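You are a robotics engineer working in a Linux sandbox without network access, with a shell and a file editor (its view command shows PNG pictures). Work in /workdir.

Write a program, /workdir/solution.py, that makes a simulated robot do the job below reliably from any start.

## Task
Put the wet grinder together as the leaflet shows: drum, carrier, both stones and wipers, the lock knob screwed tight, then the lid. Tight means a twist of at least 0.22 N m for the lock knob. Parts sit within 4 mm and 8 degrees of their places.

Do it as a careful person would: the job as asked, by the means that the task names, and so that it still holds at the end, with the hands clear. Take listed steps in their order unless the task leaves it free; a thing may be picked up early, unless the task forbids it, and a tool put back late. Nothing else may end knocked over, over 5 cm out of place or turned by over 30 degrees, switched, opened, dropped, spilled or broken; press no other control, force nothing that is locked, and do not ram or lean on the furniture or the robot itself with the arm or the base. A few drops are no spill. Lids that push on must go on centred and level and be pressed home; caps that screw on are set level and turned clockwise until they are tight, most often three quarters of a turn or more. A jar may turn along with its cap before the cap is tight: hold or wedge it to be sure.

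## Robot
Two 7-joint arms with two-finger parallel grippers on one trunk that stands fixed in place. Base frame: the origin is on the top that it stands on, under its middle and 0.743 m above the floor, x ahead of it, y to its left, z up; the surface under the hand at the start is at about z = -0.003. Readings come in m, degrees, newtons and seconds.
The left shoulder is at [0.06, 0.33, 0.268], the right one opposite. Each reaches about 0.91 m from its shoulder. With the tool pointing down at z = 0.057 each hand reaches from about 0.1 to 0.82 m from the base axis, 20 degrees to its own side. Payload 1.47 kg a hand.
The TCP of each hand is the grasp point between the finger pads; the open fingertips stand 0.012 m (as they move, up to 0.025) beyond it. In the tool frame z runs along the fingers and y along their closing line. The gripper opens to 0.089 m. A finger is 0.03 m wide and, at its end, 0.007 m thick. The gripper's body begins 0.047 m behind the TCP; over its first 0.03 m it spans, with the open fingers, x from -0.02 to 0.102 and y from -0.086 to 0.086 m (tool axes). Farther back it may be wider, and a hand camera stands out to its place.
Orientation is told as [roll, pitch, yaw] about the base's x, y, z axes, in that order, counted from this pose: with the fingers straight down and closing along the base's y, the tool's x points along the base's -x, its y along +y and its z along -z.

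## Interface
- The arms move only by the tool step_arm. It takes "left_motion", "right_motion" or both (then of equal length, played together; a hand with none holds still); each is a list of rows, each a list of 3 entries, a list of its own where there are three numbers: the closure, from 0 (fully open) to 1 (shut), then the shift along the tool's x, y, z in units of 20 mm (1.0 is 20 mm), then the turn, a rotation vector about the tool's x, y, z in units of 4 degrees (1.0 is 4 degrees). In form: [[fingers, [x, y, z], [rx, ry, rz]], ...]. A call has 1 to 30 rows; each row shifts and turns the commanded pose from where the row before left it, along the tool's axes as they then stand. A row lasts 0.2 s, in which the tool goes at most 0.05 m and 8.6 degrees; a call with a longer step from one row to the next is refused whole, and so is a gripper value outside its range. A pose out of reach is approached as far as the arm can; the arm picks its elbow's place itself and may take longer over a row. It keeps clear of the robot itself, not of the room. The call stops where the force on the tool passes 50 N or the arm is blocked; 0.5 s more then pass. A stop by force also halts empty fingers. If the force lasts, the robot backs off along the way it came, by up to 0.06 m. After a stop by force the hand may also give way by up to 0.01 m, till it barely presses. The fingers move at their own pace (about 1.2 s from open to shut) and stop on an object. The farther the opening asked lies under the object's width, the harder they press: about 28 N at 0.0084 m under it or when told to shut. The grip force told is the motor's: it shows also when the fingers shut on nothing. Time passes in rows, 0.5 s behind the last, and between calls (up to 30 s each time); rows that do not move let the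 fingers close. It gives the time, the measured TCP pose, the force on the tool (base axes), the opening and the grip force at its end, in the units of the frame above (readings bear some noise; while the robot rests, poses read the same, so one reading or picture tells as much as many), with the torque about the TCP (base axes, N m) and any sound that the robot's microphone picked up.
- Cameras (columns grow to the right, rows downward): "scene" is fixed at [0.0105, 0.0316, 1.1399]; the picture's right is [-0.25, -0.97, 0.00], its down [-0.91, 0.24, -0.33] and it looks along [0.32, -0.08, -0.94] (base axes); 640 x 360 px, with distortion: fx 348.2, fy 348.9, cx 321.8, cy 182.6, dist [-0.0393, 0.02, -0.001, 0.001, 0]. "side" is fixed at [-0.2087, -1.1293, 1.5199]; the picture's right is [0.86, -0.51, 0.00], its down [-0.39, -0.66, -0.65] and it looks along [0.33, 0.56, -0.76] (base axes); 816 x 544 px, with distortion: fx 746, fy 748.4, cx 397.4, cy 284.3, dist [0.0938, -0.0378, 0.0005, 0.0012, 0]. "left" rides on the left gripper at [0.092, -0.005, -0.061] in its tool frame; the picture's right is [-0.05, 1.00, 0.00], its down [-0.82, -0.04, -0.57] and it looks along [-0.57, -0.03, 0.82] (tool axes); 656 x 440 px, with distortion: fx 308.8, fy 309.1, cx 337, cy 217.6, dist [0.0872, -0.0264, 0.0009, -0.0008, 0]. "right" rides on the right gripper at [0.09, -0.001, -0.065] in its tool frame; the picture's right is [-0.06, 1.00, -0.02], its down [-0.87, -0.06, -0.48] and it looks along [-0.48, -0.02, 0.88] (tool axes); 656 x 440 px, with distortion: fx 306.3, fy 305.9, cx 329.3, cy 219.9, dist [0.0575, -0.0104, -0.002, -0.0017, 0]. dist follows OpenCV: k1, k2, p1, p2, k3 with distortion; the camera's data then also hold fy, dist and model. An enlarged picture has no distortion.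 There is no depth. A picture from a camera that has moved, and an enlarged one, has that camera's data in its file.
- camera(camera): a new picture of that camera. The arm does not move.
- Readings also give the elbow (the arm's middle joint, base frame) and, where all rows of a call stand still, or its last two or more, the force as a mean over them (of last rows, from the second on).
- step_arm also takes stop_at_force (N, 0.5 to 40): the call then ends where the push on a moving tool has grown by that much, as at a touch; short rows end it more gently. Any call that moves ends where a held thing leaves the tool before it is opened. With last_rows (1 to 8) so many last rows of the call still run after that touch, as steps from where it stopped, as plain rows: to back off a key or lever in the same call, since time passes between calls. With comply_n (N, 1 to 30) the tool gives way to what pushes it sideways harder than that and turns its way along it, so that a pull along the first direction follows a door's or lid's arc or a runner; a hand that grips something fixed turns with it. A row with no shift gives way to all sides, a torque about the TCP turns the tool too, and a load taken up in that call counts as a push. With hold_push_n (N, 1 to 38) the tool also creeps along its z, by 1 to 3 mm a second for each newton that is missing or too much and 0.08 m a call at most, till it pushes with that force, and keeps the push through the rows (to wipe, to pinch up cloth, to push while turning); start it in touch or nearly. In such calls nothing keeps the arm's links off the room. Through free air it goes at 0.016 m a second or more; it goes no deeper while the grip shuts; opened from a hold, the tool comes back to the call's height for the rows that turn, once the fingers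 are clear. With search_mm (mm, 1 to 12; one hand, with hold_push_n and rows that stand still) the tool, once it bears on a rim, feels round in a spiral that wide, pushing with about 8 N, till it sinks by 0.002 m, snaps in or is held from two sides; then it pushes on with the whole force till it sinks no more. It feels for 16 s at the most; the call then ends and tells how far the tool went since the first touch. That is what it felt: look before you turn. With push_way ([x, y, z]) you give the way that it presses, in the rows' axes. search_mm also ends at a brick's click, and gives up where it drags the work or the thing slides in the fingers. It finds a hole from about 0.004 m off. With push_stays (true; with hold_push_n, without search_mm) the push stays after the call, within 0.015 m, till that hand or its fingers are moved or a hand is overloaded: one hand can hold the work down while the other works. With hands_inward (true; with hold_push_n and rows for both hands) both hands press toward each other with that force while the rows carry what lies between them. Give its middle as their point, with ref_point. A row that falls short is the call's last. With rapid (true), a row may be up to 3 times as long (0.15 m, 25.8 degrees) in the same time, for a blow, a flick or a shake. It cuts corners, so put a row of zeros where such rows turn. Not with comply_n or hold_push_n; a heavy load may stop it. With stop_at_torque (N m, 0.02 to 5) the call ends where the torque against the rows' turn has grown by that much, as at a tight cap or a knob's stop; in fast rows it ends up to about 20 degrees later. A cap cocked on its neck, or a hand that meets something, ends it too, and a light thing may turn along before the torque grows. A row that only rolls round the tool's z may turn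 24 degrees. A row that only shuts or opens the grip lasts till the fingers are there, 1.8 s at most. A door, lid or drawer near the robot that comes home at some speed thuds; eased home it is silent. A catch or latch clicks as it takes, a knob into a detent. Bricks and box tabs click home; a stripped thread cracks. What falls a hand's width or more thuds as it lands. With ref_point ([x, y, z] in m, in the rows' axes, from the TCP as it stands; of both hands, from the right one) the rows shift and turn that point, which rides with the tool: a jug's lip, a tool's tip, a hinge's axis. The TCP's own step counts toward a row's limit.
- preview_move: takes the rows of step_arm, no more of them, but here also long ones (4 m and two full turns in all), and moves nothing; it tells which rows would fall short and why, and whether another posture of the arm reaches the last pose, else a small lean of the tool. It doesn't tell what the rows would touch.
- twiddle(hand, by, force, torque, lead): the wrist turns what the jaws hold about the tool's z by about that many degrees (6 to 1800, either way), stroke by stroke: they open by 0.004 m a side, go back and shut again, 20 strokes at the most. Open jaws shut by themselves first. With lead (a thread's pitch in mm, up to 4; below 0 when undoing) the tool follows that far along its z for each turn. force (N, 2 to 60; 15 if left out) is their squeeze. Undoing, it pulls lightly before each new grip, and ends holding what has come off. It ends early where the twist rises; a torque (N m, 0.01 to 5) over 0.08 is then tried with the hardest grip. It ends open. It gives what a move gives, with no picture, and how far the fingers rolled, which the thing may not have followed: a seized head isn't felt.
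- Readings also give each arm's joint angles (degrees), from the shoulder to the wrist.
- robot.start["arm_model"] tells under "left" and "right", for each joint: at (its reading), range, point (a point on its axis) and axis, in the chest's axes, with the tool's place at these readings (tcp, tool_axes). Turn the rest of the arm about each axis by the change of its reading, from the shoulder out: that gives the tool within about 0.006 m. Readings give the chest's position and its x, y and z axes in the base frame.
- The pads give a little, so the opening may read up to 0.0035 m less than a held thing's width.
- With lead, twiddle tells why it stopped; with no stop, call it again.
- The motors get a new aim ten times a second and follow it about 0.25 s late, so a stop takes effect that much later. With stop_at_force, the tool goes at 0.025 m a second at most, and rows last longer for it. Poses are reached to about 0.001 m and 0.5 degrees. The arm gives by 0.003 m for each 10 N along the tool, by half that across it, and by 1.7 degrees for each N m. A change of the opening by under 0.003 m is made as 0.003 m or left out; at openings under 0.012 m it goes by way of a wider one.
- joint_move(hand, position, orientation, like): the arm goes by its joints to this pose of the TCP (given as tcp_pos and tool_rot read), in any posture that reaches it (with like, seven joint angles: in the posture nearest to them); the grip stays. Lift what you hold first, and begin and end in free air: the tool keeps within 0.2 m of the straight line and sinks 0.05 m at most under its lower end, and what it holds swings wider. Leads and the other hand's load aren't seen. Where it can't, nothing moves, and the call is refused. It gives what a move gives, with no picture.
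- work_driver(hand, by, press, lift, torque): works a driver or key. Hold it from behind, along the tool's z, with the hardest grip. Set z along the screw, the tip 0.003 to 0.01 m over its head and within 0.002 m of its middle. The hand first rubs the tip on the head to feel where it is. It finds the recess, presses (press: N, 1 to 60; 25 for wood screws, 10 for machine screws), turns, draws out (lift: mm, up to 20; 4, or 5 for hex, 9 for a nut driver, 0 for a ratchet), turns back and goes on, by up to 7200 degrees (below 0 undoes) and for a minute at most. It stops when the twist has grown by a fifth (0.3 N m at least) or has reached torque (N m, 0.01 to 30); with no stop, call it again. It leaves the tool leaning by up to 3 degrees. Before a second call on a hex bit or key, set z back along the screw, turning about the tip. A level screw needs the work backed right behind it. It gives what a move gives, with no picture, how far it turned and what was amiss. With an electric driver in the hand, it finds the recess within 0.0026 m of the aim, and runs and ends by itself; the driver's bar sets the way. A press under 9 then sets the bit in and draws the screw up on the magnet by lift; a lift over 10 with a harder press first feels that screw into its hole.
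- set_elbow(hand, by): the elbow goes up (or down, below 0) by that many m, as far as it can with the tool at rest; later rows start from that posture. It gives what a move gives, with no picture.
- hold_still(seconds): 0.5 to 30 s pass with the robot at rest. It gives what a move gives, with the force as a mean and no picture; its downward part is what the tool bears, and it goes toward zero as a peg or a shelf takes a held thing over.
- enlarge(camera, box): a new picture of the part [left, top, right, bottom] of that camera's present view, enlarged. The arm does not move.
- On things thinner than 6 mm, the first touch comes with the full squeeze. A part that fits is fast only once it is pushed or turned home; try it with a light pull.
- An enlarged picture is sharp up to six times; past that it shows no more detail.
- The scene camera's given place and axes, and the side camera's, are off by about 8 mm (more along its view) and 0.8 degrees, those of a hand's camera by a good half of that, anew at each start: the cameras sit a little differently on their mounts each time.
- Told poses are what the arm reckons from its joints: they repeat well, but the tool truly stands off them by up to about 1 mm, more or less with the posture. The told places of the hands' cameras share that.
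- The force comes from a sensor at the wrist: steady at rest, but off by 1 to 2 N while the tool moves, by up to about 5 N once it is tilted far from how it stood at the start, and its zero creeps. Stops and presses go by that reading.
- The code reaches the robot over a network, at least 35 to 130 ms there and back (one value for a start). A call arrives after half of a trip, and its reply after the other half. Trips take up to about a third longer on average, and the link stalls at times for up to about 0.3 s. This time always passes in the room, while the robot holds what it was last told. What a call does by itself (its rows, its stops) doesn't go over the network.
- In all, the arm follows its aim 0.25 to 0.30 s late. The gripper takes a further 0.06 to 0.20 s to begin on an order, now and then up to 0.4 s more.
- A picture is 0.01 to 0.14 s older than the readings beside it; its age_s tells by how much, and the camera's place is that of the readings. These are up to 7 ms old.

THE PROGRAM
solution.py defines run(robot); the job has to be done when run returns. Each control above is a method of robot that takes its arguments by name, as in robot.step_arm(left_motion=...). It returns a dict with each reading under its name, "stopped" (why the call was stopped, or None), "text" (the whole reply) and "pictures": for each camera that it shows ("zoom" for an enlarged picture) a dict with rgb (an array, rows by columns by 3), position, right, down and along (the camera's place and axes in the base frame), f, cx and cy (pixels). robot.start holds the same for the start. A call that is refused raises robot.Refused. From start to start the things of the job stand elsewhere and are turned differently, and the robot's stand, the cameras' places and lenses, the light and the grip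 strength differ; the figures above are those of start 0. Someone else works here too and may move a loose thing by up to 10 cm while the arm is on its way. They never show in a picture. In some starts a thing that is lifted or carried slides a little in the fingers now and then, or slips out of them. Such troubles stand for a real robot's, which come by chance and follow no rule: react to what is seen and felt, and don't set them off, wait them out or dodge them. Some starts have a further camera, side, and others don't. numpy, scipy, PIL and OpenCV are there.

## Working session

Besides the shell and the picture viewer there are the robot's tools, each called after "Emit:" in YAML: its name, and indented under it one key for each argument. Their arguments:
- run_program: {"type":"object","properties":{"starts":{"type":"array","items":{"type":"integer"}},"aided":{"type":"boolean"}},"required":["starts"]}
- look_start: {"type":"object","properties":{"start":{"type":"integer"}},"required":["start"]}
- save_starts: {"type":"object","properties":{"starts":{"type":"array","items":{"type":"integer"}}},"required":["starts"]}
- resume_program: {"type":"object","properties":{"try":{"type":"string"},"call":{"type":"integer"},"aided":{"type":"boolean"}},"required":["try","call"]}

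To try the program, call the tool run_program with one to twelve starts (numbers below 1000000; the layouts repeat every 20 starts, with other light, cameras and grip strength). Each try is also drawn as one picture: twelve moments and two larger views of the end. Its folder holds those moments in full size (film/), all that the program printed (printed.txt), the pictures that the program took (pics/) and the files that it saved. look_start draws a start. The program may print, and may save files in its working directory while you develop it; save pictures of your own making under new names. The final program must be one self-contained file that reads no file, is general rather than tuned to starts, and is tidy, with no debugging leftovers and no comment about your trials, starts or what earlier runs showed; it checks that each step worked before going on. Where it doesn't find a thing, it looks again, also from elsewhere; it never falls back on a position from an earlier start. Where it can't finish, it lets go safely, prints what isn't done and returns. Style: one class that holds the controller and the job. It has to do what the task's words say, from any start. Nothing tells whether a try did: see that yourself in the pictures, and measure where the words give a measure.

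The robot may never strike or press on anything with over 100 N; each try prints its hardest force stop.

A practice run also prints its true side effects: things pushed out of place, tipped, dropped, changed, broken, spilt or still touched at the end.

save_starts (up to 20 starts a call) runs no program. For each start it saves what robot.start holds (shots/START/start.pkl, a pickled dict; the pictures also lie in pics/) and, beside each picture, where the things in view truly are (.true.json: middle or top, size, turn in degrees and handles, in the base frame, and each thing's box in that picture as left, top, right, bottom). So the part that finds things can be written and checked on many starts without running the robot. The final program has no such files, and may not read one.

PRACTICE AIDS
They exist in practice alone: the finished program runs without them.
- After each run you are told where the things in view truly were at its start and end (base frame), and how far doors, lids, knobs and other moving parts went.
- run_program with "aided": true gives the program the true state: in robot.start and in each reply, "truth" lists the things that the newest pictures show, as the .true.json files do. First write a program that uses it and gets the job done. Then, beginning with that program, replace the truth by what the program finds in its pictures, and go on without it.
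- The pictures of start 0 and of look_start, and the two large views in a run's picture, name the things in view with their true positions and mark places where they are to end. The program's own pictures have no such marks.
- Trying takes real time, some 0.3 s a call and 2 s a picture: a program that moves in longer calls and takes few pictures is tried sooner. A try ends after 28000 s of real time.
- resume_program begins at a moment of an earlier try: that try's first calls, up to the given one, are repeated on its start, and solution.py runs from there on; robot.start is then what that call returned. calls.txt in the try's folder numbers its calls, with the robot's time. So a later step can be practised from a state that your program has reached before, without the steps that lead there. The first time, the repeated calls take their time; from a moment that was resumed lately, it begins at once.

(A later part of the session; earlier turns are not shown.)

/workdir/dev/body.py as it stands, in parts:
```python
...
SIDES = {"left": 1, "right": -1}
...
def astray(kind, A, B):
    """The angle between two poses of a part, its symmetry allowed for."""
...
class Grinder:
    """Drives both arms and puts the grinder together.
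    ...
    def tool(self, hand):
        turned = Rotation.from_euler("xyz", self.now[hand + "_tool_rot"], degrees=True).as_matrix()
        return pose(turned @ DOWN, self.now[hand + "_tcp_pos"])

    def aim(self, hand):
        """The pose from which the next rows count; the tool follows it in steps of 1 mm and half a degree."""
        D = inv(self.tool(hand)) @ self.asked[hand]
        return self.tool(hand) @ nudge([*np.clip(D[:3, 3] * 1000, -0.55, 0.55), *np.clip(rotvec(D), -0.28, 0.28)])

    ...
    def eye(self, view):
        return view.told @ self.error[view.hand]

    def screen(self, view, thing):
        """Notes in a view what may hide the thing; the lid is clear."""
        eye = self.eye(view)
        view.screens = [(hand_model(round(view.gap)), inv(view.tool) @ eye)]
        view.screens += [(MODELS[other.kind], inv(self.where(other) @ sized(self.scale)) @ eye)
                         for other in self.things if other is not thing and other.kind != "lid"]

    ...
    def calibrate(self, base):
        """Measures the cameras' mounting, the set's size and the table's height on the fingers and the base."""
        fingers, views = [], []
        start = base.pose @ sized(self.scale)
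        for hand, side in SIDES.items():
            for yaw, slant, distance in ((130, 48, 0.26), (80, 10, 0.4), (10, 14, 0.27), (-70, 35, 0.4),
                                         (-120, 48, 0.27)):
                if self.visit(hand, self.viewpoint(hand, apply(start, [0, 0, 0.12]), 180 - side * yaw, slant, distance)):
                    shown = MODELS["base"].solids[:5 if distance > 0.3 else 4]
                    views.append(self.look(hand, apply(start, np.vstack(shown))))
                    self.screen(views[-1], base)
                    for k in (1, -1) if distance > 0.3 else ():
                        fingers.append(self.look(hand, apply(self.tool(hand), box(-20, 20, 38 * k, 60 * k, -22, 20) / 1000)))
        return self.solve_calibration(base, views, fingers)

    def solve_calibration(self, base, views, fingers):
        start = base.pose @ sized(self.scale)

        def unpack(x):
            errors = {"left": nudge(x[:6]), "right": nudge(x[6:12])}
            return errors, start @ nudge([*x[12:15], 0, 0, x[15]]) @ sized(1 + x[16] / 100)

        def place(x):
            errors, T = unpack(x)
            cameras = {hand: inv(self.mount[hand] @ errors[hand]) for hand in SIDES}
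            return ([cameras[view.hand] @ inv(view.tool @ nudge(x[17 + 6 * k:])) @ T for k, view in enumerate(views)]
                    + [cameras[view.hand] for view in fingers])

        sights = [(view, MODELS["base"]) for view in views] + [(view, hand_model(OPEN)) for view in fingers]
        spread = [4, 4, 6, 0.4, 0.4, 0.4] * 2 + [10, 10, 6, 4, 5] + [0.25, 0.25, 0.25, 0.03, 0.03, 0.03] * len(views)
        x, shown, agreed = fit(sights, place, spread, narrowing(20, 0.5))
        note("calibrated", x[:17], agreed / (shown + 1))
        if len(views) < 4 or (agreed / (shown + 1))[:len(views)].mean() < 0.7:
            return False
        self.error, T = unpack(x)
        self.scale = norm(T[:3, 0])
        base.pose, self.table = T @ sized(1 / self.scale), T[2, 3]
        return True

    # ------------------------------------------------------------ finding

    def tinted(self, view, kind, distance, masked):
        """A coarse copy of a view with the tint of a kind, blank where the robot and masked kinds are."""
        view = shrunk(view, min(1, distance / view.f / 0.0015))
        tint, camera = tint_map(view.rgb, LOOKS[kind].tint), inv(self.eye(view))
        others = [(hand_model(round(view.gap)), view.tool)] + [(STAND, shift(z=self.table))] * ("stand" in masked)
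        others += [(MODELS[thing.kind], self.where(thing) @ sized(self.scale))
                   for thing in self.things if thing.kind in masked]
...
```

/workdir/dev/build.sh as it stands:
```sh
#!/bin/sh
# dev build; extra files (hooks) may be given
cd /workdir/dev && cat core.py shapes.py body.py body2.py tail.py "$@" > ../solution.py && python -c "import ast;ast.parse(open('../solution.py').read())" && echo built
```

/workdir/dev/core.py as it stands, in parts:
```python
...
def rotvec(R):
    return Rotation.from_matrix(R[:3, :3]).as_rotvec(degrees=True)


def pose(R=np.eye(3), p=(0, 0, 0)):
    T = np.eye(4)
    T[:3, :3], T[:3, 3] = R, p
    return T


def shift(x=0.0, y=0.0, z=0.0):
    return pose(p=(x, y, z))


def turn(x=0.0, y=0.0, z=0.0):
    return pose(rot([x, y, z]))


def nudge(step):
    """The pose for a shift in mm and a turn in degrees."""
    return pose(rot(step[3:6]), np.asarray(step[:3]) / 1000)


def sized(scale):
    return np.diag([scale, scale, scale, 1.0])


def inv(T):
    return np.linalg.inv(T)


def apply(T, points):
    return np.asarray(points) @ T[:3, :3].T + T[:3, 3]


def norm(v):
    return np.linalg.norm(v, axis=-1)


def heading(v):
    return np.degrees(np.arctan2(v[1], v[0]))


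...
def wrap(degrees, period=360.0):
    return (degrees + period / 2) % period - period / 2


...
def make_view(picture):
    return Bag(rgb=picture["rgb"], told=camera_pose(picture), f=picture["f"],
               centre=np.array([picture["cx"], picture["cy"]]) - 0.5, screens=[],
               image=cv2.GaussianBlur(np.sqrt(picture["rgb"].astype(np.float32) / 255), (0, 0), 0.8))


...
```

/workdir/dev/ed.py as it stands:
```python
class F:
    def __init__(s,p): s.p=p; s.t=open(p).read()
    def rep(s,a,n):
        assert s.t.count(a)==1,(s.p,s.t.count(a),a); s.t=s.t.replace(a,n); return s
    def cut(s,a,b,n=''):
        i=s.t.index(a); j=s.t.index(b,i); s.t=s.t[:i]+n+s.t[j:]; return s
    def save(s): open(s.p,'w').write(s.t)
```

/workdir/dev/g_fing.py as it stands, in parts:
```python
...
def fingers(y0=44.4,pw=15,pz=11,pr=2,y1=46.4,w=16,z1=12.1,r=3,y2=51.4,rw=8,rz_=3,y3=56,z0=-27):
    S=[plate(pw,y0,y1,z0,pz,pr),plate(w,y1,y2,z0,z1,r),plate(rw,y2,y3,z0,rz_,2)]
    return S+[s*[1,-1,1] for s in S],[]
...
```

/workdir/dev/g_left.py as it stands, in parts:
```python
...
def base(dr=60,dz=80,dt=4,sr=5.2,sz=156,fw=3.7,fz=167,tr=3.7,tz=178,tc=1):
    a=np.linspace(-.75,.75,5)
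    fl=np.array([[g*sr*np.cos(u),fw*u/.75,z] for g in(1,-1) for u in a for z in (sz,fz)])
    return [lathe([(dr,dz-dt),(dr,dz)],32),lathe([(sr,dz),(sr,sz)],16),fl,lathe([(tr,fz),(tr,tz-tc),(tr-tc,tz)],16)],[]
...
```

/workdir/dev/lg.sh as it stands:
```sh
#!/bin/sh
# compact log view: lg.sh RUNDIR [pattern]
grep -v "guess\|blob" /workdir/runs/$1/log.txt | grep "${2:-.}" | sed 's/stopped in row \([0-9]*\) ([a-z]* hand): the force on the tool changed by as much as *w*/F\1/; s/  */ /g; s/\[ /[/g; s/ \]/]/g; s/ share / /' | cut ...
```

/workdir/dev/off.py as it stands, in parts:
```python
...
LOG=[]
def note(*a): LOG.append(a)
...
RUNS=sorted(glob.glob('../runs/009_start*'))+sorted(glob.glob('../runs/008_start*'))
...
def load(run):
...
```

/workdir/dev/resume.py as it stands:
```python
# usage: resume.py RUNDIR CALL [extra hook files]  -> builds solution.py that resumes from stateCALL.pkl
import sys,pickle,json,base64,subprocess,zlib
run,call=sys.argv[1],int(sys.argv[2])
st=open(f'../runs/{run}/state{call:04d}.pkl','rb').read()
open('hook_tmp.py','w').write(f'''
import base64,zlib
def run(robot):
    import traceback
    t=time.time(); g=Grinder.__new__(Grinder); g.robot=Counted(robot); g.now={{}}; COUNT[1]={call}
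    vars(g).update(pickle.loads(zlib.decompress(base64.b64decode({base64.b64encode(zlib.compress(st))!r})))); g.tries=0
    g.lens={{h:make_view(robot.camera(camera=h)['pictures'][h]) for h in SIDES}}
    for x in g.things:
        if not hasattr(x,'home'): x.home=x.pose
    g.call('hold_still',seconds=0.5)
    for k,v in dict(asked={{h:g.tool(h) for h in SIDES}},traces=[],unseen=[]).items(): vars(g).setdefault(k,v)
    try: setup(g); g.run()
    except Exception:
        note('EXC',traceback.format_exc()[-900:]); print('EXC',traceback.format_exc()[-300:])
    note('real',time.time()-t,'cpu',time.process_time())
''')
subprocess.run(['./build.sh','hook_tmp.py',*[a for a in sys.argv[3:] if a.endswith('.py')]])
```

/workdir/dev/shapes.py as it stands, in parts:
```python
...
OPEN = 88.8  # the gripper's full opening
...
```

View /workdir/dev/m.png

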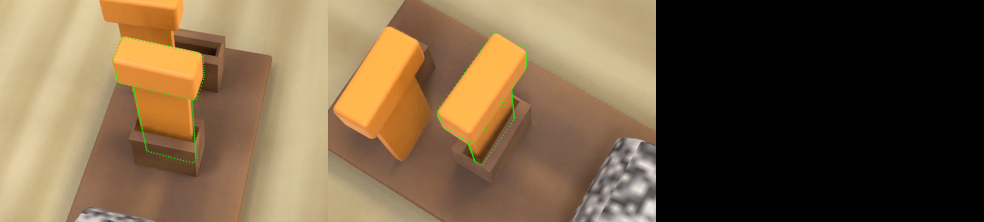

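Emit:
run_program:
  starts: [138,127,133,137,132,136]

```text
start 138: the program ran to its end; ended at 1241 s after 453 calls; force stops 0; side effects: none; picture: runs/017_start138/film.png
truly, at the start (base frame, m): wet grinder base middle [0.345, 0.106, 0.091], turned -105.0 degrees; grinder drum middle [0.517, 0.29, 0.052], turned -98.0 degrees; roller carrier middle [0.22, -0.13, 0.037], turned -111.0 degrees; roller stone middle [0.299, 0.424, 0.03], turned 172.0 degrees; roller stone middle [0.287, 0.335, 0.031], turned -12.0 degrees; batter wiper middle [0.316, 0.551, 0.051], turned 82.0 degrees; batter wiper middle [0.307, 0.512, 0.051], turned 82.0 degrees; grinder lid middle [0.384, -0.268, 0.018], turned -114.0 degrees; lock knob middle [0.098, -0.209, 0.005], turned -142.0 degrees; roller holder middle [0.301, 0.437, 0.013], turned -98.0 degrees; wet grinder leaflet middle [0.605, -0.296, 0.122], turned -105.0 degrees
truly, at the end (base frame, m): wet grinder base middle [0.345, 0.106, 0.091], turned -105.0 degrees; grinder drum middle [0.284, 0.122, 0.132], turned -58.0 degrees; roller carrier middle [0.284, 0.123, 0.133], turned 75.0 degrees; roller stone middle [0.272, 0.076, 0.111], turned 75.0 degrees; roller stone middle [0.298, 0.171, 0.111], turned -105.0 degrees; batter wiper middle [0.222, 0.14, 0.135], turned 75.0 degrees; batter wiper middle [0.346, 0.106, 0.135], turned 75.0 degrees; grinder lid middle [0.284, 0.123, 0.209], turned -68.0 degrees; lock knob middle [0.284, 0.123, 0.19], turned 41.0 degrees; roller holder middle [0.301, 0.437, 0.013], turned -98.0 degrees
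Trying again: the left hand did not arrive: stopped in row 7 (left hand): the held thing left the tool; the commanded pose is now the measured one
Trying again: the drum slipped out of the fingers
Trying again: the stone is caught
Trying again: the left hand did not arrive: stopped in row 18 (left hand): the held thing left the tool; the commanded pose is now the measured one
The grinder is assembled.

start 127: the program ran to its end; ended at 1022 s after 362 calls; force stops 0; side effects: none; picture: runs/017_start127/film.png
truly, at the start (base frame, m): wet grinder base middle [0.424, -0.251, 0.093], turned -92.0 degrees; grinder drum middle [0.425, 0.011, 0.052], turned -101.0 degrees; roller carrier middle [0.39, -0.489, 0.038], turned -61.0 degrees; roller stone middle [0.178, 0.037, 0.031], turned -169.0 degrees; roller stone middle [0.195, -0.053, 0.032], turned -172.0 degrees; batter wiper middle [0.141, 0.14, 0.052], turned 103.0 degrees; batter wiper middle [0.164, 0.11, 0.052], turned -82.0 degrees; grinder lid middle [0.582, -0.545, 0.019], turned -82.0 degrees; lock knob middle [0.386, -0.665, 0.005], turned -73.0 degrees
truly, at the end (base frame, m): wet grinder base middle [0.424, -0.251, 0.093], turned -92.0 degrees; grinder drum middle [0.362, -0.249, 0.133], turned 6.0 degrees; roller carrier middle [0.361, -0.249, 0.134], turned -92.0 degrees; roller stone middle [0.358, -0.3, 0.112], turned -92.0 degrees; roller stone middle [0.361, -0.202, 0.112], turned -92.0 degrees; batter wiper middle [0.296, -0.248, 0.137], turned -92.0 degrees; batter wiper middle [0.425, -0.252, 0.137], turned -92.0 degrees; grinder lid middle [0.361, -0.249, 0.212], turned 95.0 degrees; lock knob middle [0.361, -0.249, 0.192], turned -3.0 degrees
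The grinder is assembled.

start 133: the program ran to its end; ended at 887 s after 331 calls; force stops 0; side effects: none; picture: runs/017_start133/film.png
truly, at the start (base frame, m): wet grinder base middle [0.387, -0.196, 0.089], turned -98.0 degrees; grinder drum middle [0.441, 0.078, 0.049], turned -91.0 degrees; roller carrier middle [0.367, -0.452, 0.035], turned -77.0 degrees; roller stone middle [0.24, 0.075, 0.028], turned -159.0 degrees; roller stone middle [0.261, -0.014, 0.028], turned -159.0 degrees; batter wiper middle [0.179, 0.203, 0.049], turned 110.0 degrees; batter wiper middle [0.203, 0.14, 0.049], turned 111.0 degrees; grinder lid middle [0.554, -0.51, 0.016], turned -91.0 degrees; lock knob middle [0.28, -0.601, 0.003], turned -68.0 degrees; roller holder middle [0.225, 0.082, 0.011], turned -69.0 degrees
truly, at the end (base frame, m): wet grinder base middle [0.387, -0.196, 0.089], turned -98.0 degrees; grinder drum middle [0.325, -0.187, 0.129], turned 117.0 degrees; roller carrier middle [0.324, -0.187, 0.13], turned -98.0 degrees; roller stone middle [0.316, -0.237, 0.108], turned -98.0 degrees; roller stone middle [0.33, -0.141, 0.108], turned -98.0 degrees; batter wiper middle [0.261, -0.178, 0.133], turned -98.0 degrees; batter wiper middle [0.388, -0.196, 0.133], turned -98.0 degrees; grinder lid middle [0.326, -0.186, 0.207], turned -128.0 degrees; lock knob middle [0.324, -0.187, 0.187], turned -38.0 degrees
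The grinder is assembled.

start 137: the program ran to its end; ended at 664 s after 320 calls; force stops 0; side effects: none; picture: runs/017_start137/film.png
truly, at the start (base frame, m): wet grinder base middle [0.466, 0.095, 0.092], turned -114.0 degrees; grinder drum middle [0.566, 0.344, 0.052], turned -109.0 degrees; roller carrier middle [0.191, -0.121, 0.038], turned -101.0 degrees; roller stone middle [0.361, 0.431, 0.031], turned 165.0 degrees; roller stone middle [0.338, 0.344, 0.031], turned 165.0 degrees; batter wiper middle [0.394, 0.554, 0.052], turned 75.0 degrees; batter wiper middle [0.385, 0.519, 0.052], turned 69.0 degrees; grinder lid middle [0.419, -0.206, 0.019], turned -108.0 degrees; lock knob middle [0.129, -0.231, 0.006], turned -97.0 degrees; roller holder middle [0.364, 0.443, 0.014], turned -105.0 degrees; wet grinder leaflet middle [0.617, -0.321, 0.123], turned -103.0 degrees
truly, at the end (base frame, m): wet grinder base middle [0.466, 0.095, 0.092], turned -114.0 degrees; grinder drum middle [0.41, 0.121, 0.132], turned -40.0 degrees; roller carrier middle [0.408, 0.121, 0.133], turned 62.0 degrees; roller stone middle [0.432, 0.167, 0.111], turned -119.0 degrees; roller stone middle [0.338, 0.261, 0.019], turned -162.0 degrees; batter wiper middle [0.394, 0.554, 0.052], turned 75.0 degrees; batter wiper middle [0.385, 0.519, 0.052], turned 69.0 degrees; grinder lid middle [0.419, -0.206, 0.019], turned -108.0 degrees; lock knob middle [0.129, -0.231, 0.006], turned -97.0 degrees; roller holder middle [0.365, 0.443, 0.014], turned -105.0 degrees
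Trying again: the drum is no longer where it was
Trying again: the left hand did not arrive: stopped in row 6 (left hand): the held thing left the tool; the commanded pose is now the measured one
Trying again: the stone cannot be taken where it lies
Trying again: the stone cannot be taken where it lies
Trying again: the stone cannot be taken where it lies
Trying again: the stone cannot be taken where it lies
Trying again: the stone cannot be taken where it lies
Trying again: the stone cannot be taken where it lies
Trying again: the stone cannot be taken where it lies
Trying again: the stone cannot be taken where it lies
Not fitted: stone, wiper, wiper, knob, lid

start 132: the program ran to its end; ended at 857 s after 342 calls; force stops 0; side effects: none; picture: runs/017_start132/film.png
truly, at the start (base frame, m): wet grinder base middle [0.364, -0.136, 0.094], turned -80.0 degrees; grinder drum middle [0.391, 0.154, 0.052], turned -93.0 degrees; roller carrier middle [0.252, -0.433, 0.037], turned -84.0 degrees; roller stone middle [0.097, 0.085, 0.031], turned -179.0 degrees; roller stone middle [0.112, -0.008, 0.031], turned 6.0 degrees; batter wiper middle [0.099, 0.232, 0.052], turned 100.0 degrees; batter wiper middle [0.099, 0.162, 0.052], turned 94.0 degrees; grinder lid middle [0.464, -0.475, 0.017], turned -76.0 degrees; lock knob middle [0.326, -0.574, 0.003], turned -85.0 degrees; roller holder middle [0.104, 0.098, 0.012], turned -86.0 degrees
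truly, at the end (base frame, m): wet grinder base middle [0.364, -0.136, 0.094], turned -80.0 degrees; grinder drum middle [0.301, -0.147, 0.136], turned -121.0 degrees; roller carrier middle [0.299, -0.147, 0.137], turned -83.0 degrees; roller stone middle [0.305, -0.199, 0.114], turned -83.0 degrees; roller stone middle [0.292, -0.096, 0.114], turned 97.0 degrees; batter wiper middle [0.233, -0.156, 0.14], turned -84.0 degrees; batter wiper middle [0.367, -0.138, 0.14], turned -83.0 degrees; grinder lid middle [0.301, -0.147, 0.217], turned -42.0 degrees; lock knob middle [0.299, -0.147, 0.196], turned 159.0 degrees
The grinder is assembled.

start 136: the program ran to its end; ended at 845 s after 325 calls; force stops 0; side effects: none; picture: runs/017_start136/film.png
truly, at the start (base frame, m): wet grinder base middle [0.428, 0.042, 0.085], turned -87.0 degrees; grinder drum middle [0.556, 0.284, 0.048], turned -106.0 degrees; roller carrier middle [0.305, -0.201, 0.035], turned -84.0 degrees; roller stone middle [0.262, 0.331, 0.029], turned -162.0 degrees; roller stone middle [0.286, 0.251, 0.029], turned -149.0 degrees; batter wiper middle [0.187, 0.443, 0.048], turned 108.0 degrees; batter wiper middle [0.194, 0.402, 0.048], turned 103.0 degrees; grinder lid middle [0.487, -0.255, 0.017], turned -69.0 degrees; lock knob middle [0.307, -0.354, 0.005], turned -84.0 degrees; roller holder middle [0.245, 0.336, 0.013], turned -64.0 degrees; wet grinder leaflet middle [0.719, -0.194, 0.119], turned -87.0 degrees
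truly, at the end (base frame, m): wet grinder base middle [0.428, 0.042, 0.085], turned -87.0 degrees; grinder drum middle [0.37, 0.039, 0.122], turned 100.0 degrees; roller carrier middle [0.37, 0.039, 0.123], turned -87.0 degrees; roller stone middle [0.367, 0.084, 0.103], turned 93.0 degrees; roller stone middle [0.372, -0.008, 0.103], turned 93.0 degrees; batter wiper middle [0.31, 0.035, 0.125], turned 93.0 degrees; batter wiper middle [0.43, 0.041, 0.125], turned 93.0 degrees; grinder lid middle [0.37, 0.04, 0.194], turned 55.0 degrees; lock knob middle [0.37, 0.039, 0.176], turned 50.0 degrees; roller holder middle [0.245, 0.335, 0.013], turned -64.0 degrees
The grinder is assembled.
```

```bash
cd /workdir/dev; ./lg.sh 017_start137 | sed -n '11,60p' | grep -v "hold \|lifted\| grip " | head -36 | cut -c1-130; echo; ./lg.sh 017_start138 | grep -B4 -A2 "MISHAP" | grep -v "^--\|== inst" | cut -c1-130
```

```text
[115] == install drum try 1 cpu 12
[117] plan drum left puts 0.1916 24.5246 40.5246 [0.51 1.54 0.08 86.48 0. 0.]
[120] v009 measure drum 0.14 [0.62 -1.05 -0.32 -0.13 -0.07 0.76]
[120] MISHAP the drum is no longer where it was
[127] v010 rejected drum 0.18 [673.5 406.61 78.8 56.98 -18.04]
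[150] v011 found drum 0.88 [629.16 389.42 -7.18 0.09 -1.57]
[150] == install drum try 2 cpu 17
[152] plan drum left puts 0.7932 24.5246 40.5246 [0.57 5.96 0.08 52.47 0. -0.]
[155] v012 measure drum 0.81 [0.14 0.57 -0.19 -0.04 0.02 -0.13]
[168] lowered drum 0.0 F8 [1.85 0.39 1.1] [0.0, 0.0, -11.7] [-0.02, 0.0, -0.01]
[173] v015 measure drum 0.83 [1.09 0.53 0.43 -0.07 0.08 -1.79]
[173] == install carrier try 1 cpu 19
[175] plan carrier left puts 0.2222 26.6331 42.6331 [0.47 -73.8 0.09 63.28 0. 0.]
[179] v016 measure carrier 0.92 [0.75 0.85 0.18 -0.05 -0.03 -0.06]
[193] lowered carrier 0.0 F24[-1.29 -1.04 11.89] [-0.8, 0.2, 0.2] [0.03, -0.06, 0.04]
[198] lowered carrier 0.0 F24[0.38 -0.41 11.49] [-0.6, 0.4, 0.5] [0.0, -0.03, 0.04]
[199] STOP stopped in row 2 (left hand): it sank and bears again, or is held from two 
[199] searched time: 416.2
left_tcp_pos: [0.4087, 0.1208, 0.1865]
left_tool_rot: [0.0, 0.1, 151.2]
left_contact_force: [0.1, 0.1, 0.1]
left_mean force: [-1.76, 0.29, 5.7]
left_moment: [-0.01, -0.07, 0.01]
left_finger_gap: 0.0269
left_gripper_force: 21.8
left_joint angles: [9.5, -9.9, 20.8, 134.0, 4.3, 55.2, -1.3]
[199] lowered carrier [-0.07 0.13 -0.01] [0.1, 0.1, 0.1]
[204] v020 measure carrier 0.74 [-0.51 -0.39 0.43 -0.11 -0.14 3.61]
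[204] == install stone try 1 cpu 21
[206] plan stone left puts 0.8532 51.2687 67.2687 [0.28 2.71 0.05 162.32 -0. 0.]
[209] v021 measure stone 0.98 [0.08 0.68 0.3 -0.01 -0.06 0.18]
[217] SOUND thud
[217] STOP stopped in row 6 (left hand): the held thing left the tool; the commanded p
[217] MISHAP the left hand did not arrive: stopped in row 6 (left hand): the held thing left the tool; the commanded pose is now t
[225] v023 rejected stone 0.00 [321.5 300.6 79.85 0.61 106.14]
[248] v024 found stone 0.78 [337.33 260.92 18.05 0.49 17.39]

[128] v010 hold drum 0.80 [0.34 0. -0.24 -0.03 0.03 0.03]
[129] lifted 24.4 [0.0, -0.6, -11.8] None
[131] SOUND thud
[131] STOP stopped in row 7 (left hand): the held thing left the tool; the commanded p
[131] MISHAP the left hand did not arrive: stopped in row 7 (left hand): the held thing left the tool; the commanded pose is now t
[139] v011 found drum 0.78 [510.8 292.04 -6.52 0.06 2.19]
[144] v012 measure drum 0.76 [0.13 -0.37 0. -0.03 0.05 0.57]
[148] grip 23.1 24.5131 27.7 [-0.6, 0.5, -0.1]
[149] v013 hold drum 0.82 [-0.04 0.25 -0.32 -0.02 -0.02 0.03]
[150] lifted 0.0 [0.3, -0.2, 0.6] stopped in row 9 (left hand): the held thing left the tool; the commanded p
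[150] MISHAP the drum slipped out of the fingers
[158] v014 found drum 0.80 [513.34 290.52 -6.76 0.11 0.8]
[211] v023 measure stone 0.97 [-0.2 -0.29 -0.65 -0.01 -0.07 -0.18]
[215] grip 51.5 51.2446 27.4 [0.0, -0.5, 0.2]
[216] v024 hold stone 0.95 [-0.05 0.34 0.45 0.01 0.98 -0.18]
[217] lifted 34.0 [-0.4, -0.2, 0.0] stopped in row 6 (left hand): the held thing left the tool; the commanded p
[219] MISHAP the stone is caught
[227] v025 found stone 0.77 [281.85 334.68 31.59 0.82 166.33]
[339] lifted 32.7 [-0.2, -0.1, -0.5] None
[340] set down knob 1.7205 2.5084 [0.46 -5.04 0.03 185.04 -0.53 5.98]
[341] SOUND thud
[341] STOP stopped in row 18 (left hand): the held thing left the tool; the commanded 
[341] MISHAP the left hand did not arrive: stopped in row 18 (left hand): the held thing left the tool; the commanded pose is now 
[352] v048 rejected knob 0.36 [56.47 -234.86 3.7 74.64 4.69]
[375] v049 found knob 0.97 [265.33 -164.12 9.08 90.36 83.64]
```

View /workdir/runs/017_start137/film.png

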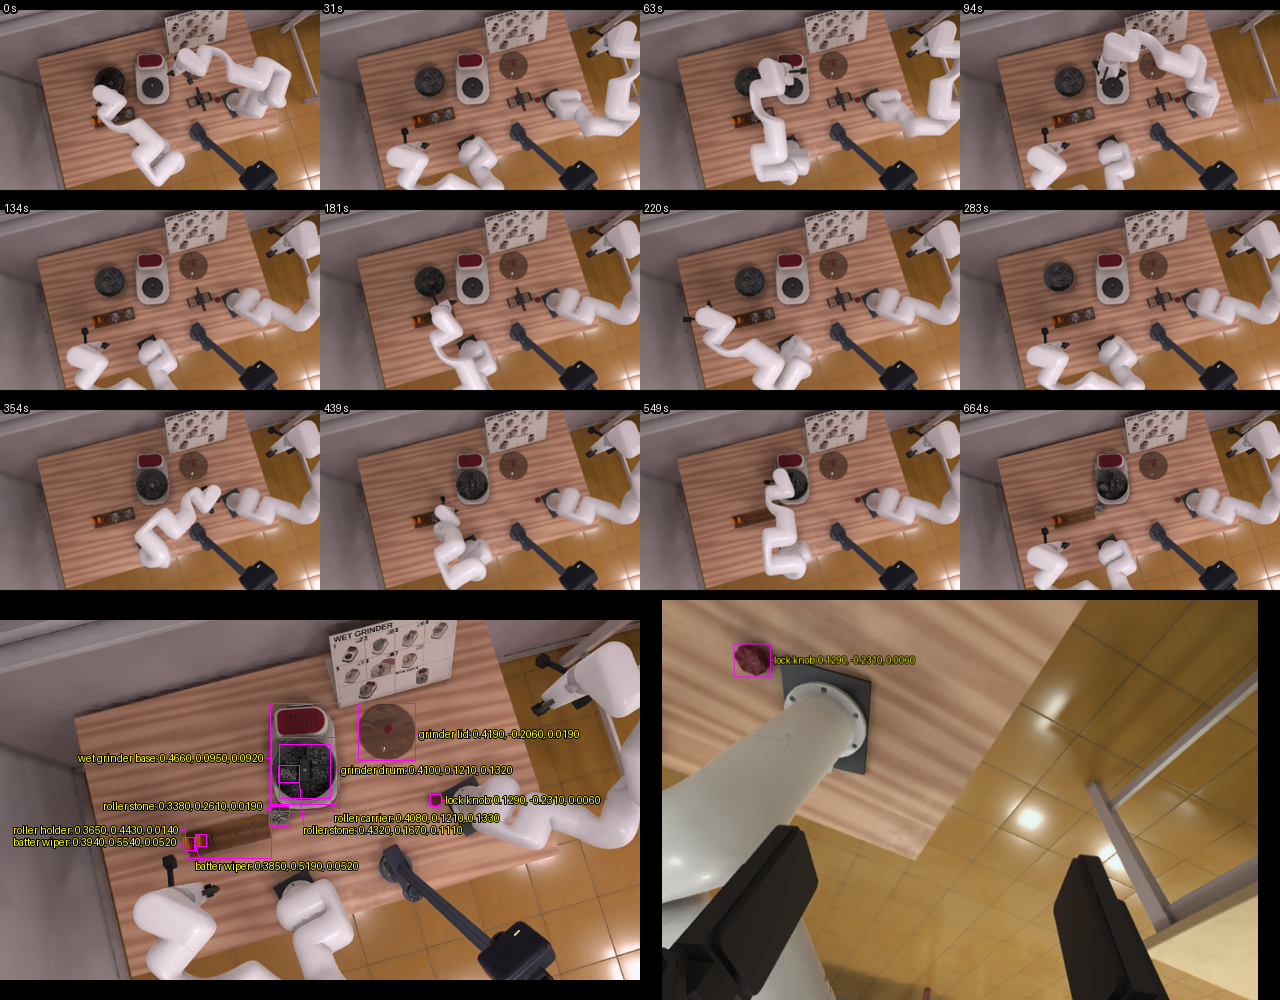

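```bash
cd /workdir/dev
for r in 127 132 133 136 138; do echo == $r; ./lg.sh 017_start$r "lowered\|searched\|set down" | sed 's/\] \[.*/]/; s/^\[[0-9]*\] //; s/lowered //' | tr '\n' ';' | cut -c1-600; echo; done; ./lg.sh 017_start137 "measure carrier\|hold carrier"; ./lg.sh 017_start132 "measure carrier\|hold carrier\|twiddle"; ./lg.sh 017_start138 "found knob\|plan knob"
```

```text
== 127
drum 0.0 F15[-0.09 0.62 45.16];drum 0.0 F8[0.36 -1.91 2.31];carrier 0.0 F30[-0.57 0.56 -0.37];stone 0.007 None [-0.2 -0. 5.97];stone 0.0 F30[-0.28 -0.56 2.82];wiper 0.0 F28[-0.31 0.36 60.8];wiper 0.0 None [-1.29 0.77 -1.01];knob 0.0 F20[0.62 0.13 11.46];lid 0.0 None [0.3 -0.26 -0.86];

== 132
drum 0.0 F10[-0.42 0.79 1.05];carrier 0.0 F30[0.13 0.1 1.04];stone 0.0 None [-0.06 -0.44 0.8];stone 0.012 None [-2.21 -0.94 11.48];wiper 0.0 F30[-0.79 0.01 63.72];wiper 0.013 None [2.22 -1.26 14.02];knob 0.0 F22[-0.21 -0.38 9.15];lid 0.0 F14[0.68 -0.97 0.16];

== 133
drum 0.0 F8[-0.5 0.86 0.18];carrier 0.0 F30[0.29 -0.36 -0.38];stone 0.011 None [-1.25 -0.02 10.17];stone 0.011 None [-0.63 0.86 9.54];wiper 0.0 F28[0.08 -0.16 59.49];wiper 0.0 None [-0.03 1.95 -0.52];knob 0.0 F21[0.04 0.51 10.27];lid 0.0 None [0.14 1.06 -1.5];

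== 136
drum 0.0 F4 [0.99 -1.45 0.22];carrier 0.0 F27[-0.16 -0.45 -0.78];stone 0.012 None [1.4 0.14 10.];stone 0.009 None [0.18 -0.17 7.65];wiper 0.0 None [-0.46 -0.62 -1.43];wiper 0.0 F27[-0.44 0.08 55.16];knob 0.0 F19[0.22 -0.14 9.58];lid 0.0 F15[0.02 -0.51 -1.3];

== 138
drum 0.0 F7 [-0.42 1.09 1.26];carrier 0.0 F30[0.24 0.64 0.6];stone 0.013 None [0.79 -0.21 12.53];stone 0.02 None [-1.4 0.04 21.33];wiper 0.0 F28[-1.07 1.02 59.44];wiper 0.0 None [0.41 -0.65 -0.72];set down knob 1.7205 2.5084 [0.46 -5.04 0.03 185.04 -0.53 5.98];set down knob 6.9844 21.6038 [0.25 47.11 0.03 252.89 51.61 -15.89];knob 0.0 F21[-0.2 -0.03 8.65];lid 0.0 F14[0.27 -0.4 0.12];

[179] v016 measure carrier 0.92 [0.75 0.85 0.18 -0.05 -0.03 -0.06]
[184] v017 hold carrier 0.93 [0.14 0.13 -0.24 -0.01 0.06 0.14]
[189] v018 hold carrier 0.86 [0.01 0.43 0.21 -0.07 0.06 -0.03]
[195] v019 hold carrier 0.84 [0.08 -0.1 -0. -0.06 0.06 0.04]
[204] v020 measure carrier 0.74 [-0.51 -0.39 0.43 -0.11 -0.14 3.61]
[264] v028 measure carrier 0.79 [-0.46 -0.41 0.31 0.13 -0.1 3.56]
[156] v013 measure carrier 0.91 [-0.97 -0.16 0.96 -0.25 -0.06 -0.06]
[161] v014 hold carrier 0.92 [-0.01 1.38 0.19 0.01 0.01 -0.06]
[165] v015 hold carrier 0.84 [-0.05 0.18 -0.15 -0.04 -0.1 -0.12]
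[173] v016 measure carrier 0.72 [0.3 0.49 0.54 -0.06 -0.09 0.05]
[188] v020 measure carrier 0.71 [0.34 0.56 0.34 0.16 0.12 -0.13]
[216] v025 measure carrier 0.86 [0.89 0.07 0.81 -0.11 -0.01 -0.27]
[247] v030 measure carrier 0.75 [0.61 0.25 0.29 -0.01 -0.31 -0.03]
[282] v035 measure carrier 0.82 [-3.53 -1.25 0.63 -0.46 2.16 0.22]
[310] twiddle 360.0 None [300.2 -146.8 223.2] -0.3799 51.6
[311] twiddle 890.0 None [300.7 -146.2 218.5] -0.3799 51.6
[312] twiddle 683.0 the twist at the wrist rose to the torque asked for [300.4 -145.9 213.6] -0.3799 51.6
[89] v003 found knob 0.94 [98.28 -209.66 -6.74 0.47 38.]
[330] plan knob left rests 3.1499 33.2757 49.2757 [0.54 -85.69 0.03 303.69 -7.49 -4.99]
[375] v049 found knob 0.97 [265.33 -164.12 9.08 90.36 83.64]
[377] plan knob right rests 13.9946 33.2757 41.2757 [0.27 34.06 0.03 143.71 34.41 -4.57]
[400] v052 found knob 0.97 [222.88 -139.93 -7.02 0.92 62.53]
[402] plan knob right puts 0.4406 33.2757 49.2757 [0.25 49.39 0.03 253.13 -0. -0.]
```

```bash
cd /workdir/dev; cat > t10.py <<'E'
import off,json
from off import *
for r in sorted(glob.glob('../runs/01[247]_start*')+sum([glob.glob('../runs/%s_start*'%a) for a in sys.argv[1:]],[])):
    S=sorted(glob.glob(r+'/state*.pkl'))
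    if not S: continue
    st=pickle.load(open(S[0],'rb')); n=int(r.split('start')[1])%20
    tr=[t for f in glob.glob('../shots/%d/pics/*.true.json'%n) for t in (lambda j:j if isinstance(j,list) else j.get('things',j))(json.load(open(f))) if 'base' in t['name']][0]
    B=st['things'][0].pose; c=apply(B,[0,.057*st['scale'],0]); line=open(r+'/log.txt').read().split('calibrated')[-1].split('\n[')[0].split('] [')[1]
    print(r[8:],'yaw %.1f'%wrap(heading(B[:3,0])-tr['yaw']),(c[:2]-tr['centre'][:2])*1000,'%.3f'%st['scale'],line[:50])
E
python t10.py
```

```text
012_start0 yaw 0.4 [0.45 0.05] 1.001 0.96 0.92 0.89 0.96 0.97 0.96 0.91 0.93 0.97 0.91 
012_start3 yaw 0.0 [-0.43  0.43] 1.075 0.95 0.93 0.9  0.97 0.97 0.96 0.93 0.94 0.98 0.94 
012_start5 yaw -0.1 [-0.07 -0.27] 1.034 0.97 0.93 0.92 0.98 0.97 0.94 0.94 0.95 0.95 0.96 
012_start9 yaw -0.4 [-0.73 -0.9 ] 1.128 0.93 0.94 0.92 0.93 0.96 0.97 0.89 0.94 0.97 0.87 
014_start106 yaw -0.0 [-0.99 -0.53] 1.017 0.96 0.92 0.93 0.97 0.97 0.96 0.91 0.92 0.96 0.92 
014_start108 yaw 0.5 [0.44 0.78] 1.095 0.95 0.94 0.87 0.97 0.95 0.96 0.96 0.98 1.   0.99 
014_start110 yaw 0.3 [-0.5  -0.47] 1.024 0.97 0.95 0.94 0.98 0.94 0.96 0.93 0.94 0.96 0.97 
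014_start111 yaw -0.2 [ 0.87 -1.28] 1.081 0.95 0.92 0.93 0.96 0.93 0.95 0.92 0.92 0.96 0.93 
014_start112 yaw -0.5 [0.68 0.05] 1.160 0.96 0.88 0.91 0.97 0.95 0.93 0.92 0.93 0.94 0.97 
014_start114 yaw 0.0 [-0.26 -0.31] 1.004 0.97 0.92 0.95 0.98 0.96 0.96 0.93 0.94 0.97 0.96 
014_start115 yaw -0.6 [-0.26  0.1 ] 1.025 0.96 0.91 0.92 0.96 0.96 0.98 0.92 0.95 0.97 0.97 
014_start117 yaw -0.2 [0.63 0.05] 1.107 0.93 0.92 0.97 0.96 0.96 0.94 0.9  0.97 0.97 0.85 
014_start119 yaw -0.4 [ 0.85 -0.11] 1.001 0.97 0.88 0.97 0.96 0.95 0.92 0.96 0.97 0.93 0.99 
017_start127 yaw 0.4 [0.42 0.11] 1.119 0.96 0.91 0.98 0.92 0.93 0.92 0.92 0.95 0.98 0.99 
017_start132 yaw -3.7 [ 1.58 -3.87] 1.158 0.76 0.69 0.97 0.88 0.76 0.61 0.95 0.62 0.78 0.91 
017_start133 yaw -0.2 [-0.13  0.4 ] 1.108 0.97 0.92 0.95 0.94 0.95 0.94 0.95 0.95 0.92 0.92 
017_start136 yaw -0.2 [ 0.3  -0.27] 1.021 0.93 0.93 0.93 0.97 0.96 0.91 0.93 0.95 0.97 0.95 
017_start137 yaw -8.5 [-3.69 -8.38] 1.110 0.74 0.67 0.94 0.67 0.8  0.78 0.63 0.95 0.76 0.86 
017_start138 yaw -0.3 [-0.77  0.22] 1.109 0.91 0.9  0.93 0.93 0.95 0.93 0.87 0.91 0.93 0.87 
```

```bash
cd /workdir/dev; grep -h -A1 "blob base\|calibrated" ../runs/017_start13[27]/log.txt ../runs/014_start11[27]/log.txt | grep "base\|calib" | sed 's/  */ /g' | cut -c1-135; python - <<'E'
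import off
from off import *
# basin of attraction in yaw
for r in RUNS[3::4]:
  out=[]
  for dy in (-12,-8,-5,5,8,12):
    g,V,T=load(r); B=T['base'][0]; g.scale,g.table,g.error=1.08,-0.005,{h:np.eye(4) for h in SIDES}
    th=Bag(kind='base',pose=B@shift(y=.08)@turn(z=dy)@shift(y=-.08),hand=None,seat=0); vs=[v for v in V if v.name.startswith('base')]
    for v in vs: g.screen(v,th)
    t=time.time(); ok=g.solve_calibration(th,vs,[v for v in V if v.name.startswith('finger')]); out.append('%d:%.1f/%.2f'%(dy,astray('base',th.pose,B),off.LOG[-1][2][:len(vs)].mean()))
  print(out,len(vs),time.time()-t)
E
```

```text
[16] blob base [ 491.3 -138.6 101. ] 0.8943
[55] calibrated [ 0.23 -5.22 0.86 0.42 0.03 0.54 -2.51 0.3 5.03 -0.08 -0.22 0.08 -22.06 -16.77 1.79 -3.72 7.23] [0.76 0.69 0.97 0.88 0.
[17] blob base [564.2 47.7 113. ] 0.726
[60] calibrated [ 1.46 -2.59 -1.93 0.2 0.07 0.13 0.7 -0.58 3.67 0.2 0.11 -0.32 3.5 -12.65 3.51 2.52 2.75] [0.74 0.67 0.94 0.67 0.8 0.78
[16] blob base [ 483.2 -138.6 113. ] 1.0275
[60] calibrated [ -3.26 2.28 0.36 0.57 0.13 -0.07 -4.57 1.08 2.8 0.32 0.41 0.15 -4.43 -16.77 0.87 4.51 7.39] [0.96 0.88 0.91 0.97 0.95 
[16] blob base [556.1 23.4 101. ] 0.6607
[59] calibrated [-1.83 -1.37 -4.35 -0.42 0.3 -0.07 0.99 0.37 3.1 -0.06 0.33 -0.53 -0.68 -6.11 4. 0.77 2.51] [0.93 0.92 0.97 0.96 0.96 0
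['-12:0.0/0.94', '-8:0.0/0.94', '-5:0.0/0.94', '5:0.0/0.94', '8:0.0/0.94', '12:0.0/0.94'] 10 1.6733276844024658
['-12:0.0/0.94', '-8:0.0/0.94', '-5:0.0/0.94', '5:0.0/0.94', '8:0.0/0.94', '12:0.0/0.94'] 10 1.4957952499389648
['-12:0.0/0.93', '-8:0.0/0.93', '-5:0.0/0.93', '5:0.0/0.93', '8:0.0/0.93', '12:0.0/0.93'] 10 1.3637406826019287
```

```bash
cd /workdir/dev; python - <<'E'
from ed import F
b=F('body.py')
b.rep('''        return self.solve_calibration(base, views, fingers)

    def solve_calibration(self, base, views, fingers):
        start = base.pose @ sized(self.scale)

''','''        if len(views) < 4:
            return False
        best = self.solve_calibration(start, views, fingers)
        for yaw in (0, -6, 6, -12, 12, 0):
            other = self.solve_calibration(best.base @ turn(z=yaw), views, fingers)
            best = max(best, other, key=lambda result: result.share)
        if best.share > 0.8:
            self.error, self.scale, self.table = best.errors, norm(best.base[:3, 0]), best.base[2, 3]
            base.pose = best.base @ sized(1 / self.scale)
        return best.share > 0.8

    def solve_calibration(self, start, views, fingers):
        """Fits the cameras' errors and the base's pose and size to views of the base and the fingers."""
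''').cut('''        note("calibrated"''','''    # ------------------------------------------------------------ finding''','''        note("calibrated", x[:17], agreed / (shown + 1))
        errors, T = unpack(x)
        return Bag(errors=errors, base=T, share=(agreed / (shown + 1))[:len(views)].mean())

''').save()
E
cat > t11.py <<'E'
import off,json
from off import *
def picviews(r,g,lo,hi):
    V=[]
    for f in sorted(glob.glob(r+'/pics/*_zoom.json'))[lo:hi]:
        p=json.load(open(f)); p['rgb']=cv2.imread(f[:-4]+'png')[...,::-1]; V.append(make_view(p))
    return V
def fromstate(f):
    g=Grinder.__new__(Grinder); vars(g).update(pickle.load(open(f,'rb'))); return g
if __name__=='__main__':
  for r,x in (('../runs/017_start137',[3.5,-12.65,3.51,2.52,2.75]),('../runs/017_start132',[-22.06,-16.77,1.79,-3.72,7.23])):
    g=fromstate(sorted(glob.glob(r+'/state*'))[0]); B=g.things[0].pose@sized(g.scale); th=g.things[0]; g.things=[]
    start=B@inv(nudge([*x[:3],0,0,x[3]])@sized(1+x[4]/100)); g.error={h:np.eye(4) for h in SIDES}
    n=len(open(r+'/log.txt').read().split('calibrated')[1].split('] [')[1].split(']')[0].split())
    V=picviews(r,g,4,4+n); views,fingers=[],[]; last=None
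    for k,v in enumerate(V):
        v.hand='right' if k>=n-9 else 'left'; v.gap=OPEN; v.tool=v.told@inv(g.mount[v.hand])
        (fingers if last is not None and norm((last-v.told)[:3,3])<.002 else views).append(v); last=v.told
    for v in views: g.screen(v,th)
    best=g.solve_calibration(start,views,fingers); out=['%.1f/%.2f'%(heading(best.base[:3,0]),best.share)]
    for yaw in (0,-6,6,-12,12,0):
        o=g.solve_calibration(best.base@turn(z=yaw),views,fingers); out.append('%.1f/%.2f'%(heading(o.base[:3,0]),o.share)); best=max(best,o,key=lambda r:r.share)
    print(len(views),len(fingers),out)
E
python t11.py
```

```text
10 8 ['-122.5/0.78', '-122.5/0.78', '-122.5/0.78', '-114.3/0.94', '-122.5/0.78', '-106.8/0.78', '-114.3/0.94']
9 6 ['-83.7/0.78', '-80.5/0.94', '-83.4/0.78', '-80.5/0.94', '-88.8/0.77', '-73.7/0.79', '-80.5/0.94']
```

```bash
cd /workdir/dev; sed -i 's/best.share > 0.8\b/best.share > 0.84/' body.py; ls ../runs/017_start132/state*|xargs -n1 basename|tr '\n' ' '; cat > hook_cmd.py <<'E'

_play=Grinder.play
def play(self,h,path,**k):
    A=self.aim(h); d0=inv(self.asked[h])@A
    r=_play(self,h,path,**k); D=inv(path[-1])@self.tool(h)
    note('play',len(path),'clip',d0[:3,3]*1000,rotvec(d0),'err',D[:3,3]*1000,rotvec(D),bool(r))
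    return r
Grinder.play=play
_sec=Grinder.secure
def secure(self,*a):
    raise LookupError('stop')
Grinder.secure=secure
Grinder.set_down=Grinder.park=lambda *a:None
E
python resume.py 017_start132 202 hook_cmd.py
```

```text
state0123.pkl state0149.pkl state0173.pkl state0200.pkl state0227.pkl state0254.pkl state0290.pkl state0317.pkl Traceback (most recent call last):
  File "/workdir/dev/resume.py", line 4, in <module>
    st=open(f'../runs/{run}/state{call:04d}.pkl','rb').read()
       ~~~~^^^^^^^^^^^^^^^^^^^^^^^^^^^^^^^^^^^^^^^^^^^
FileNotFoundError: [Errno 2] No such file or directory: '../runs/017_start132/state0202.pkl'
```

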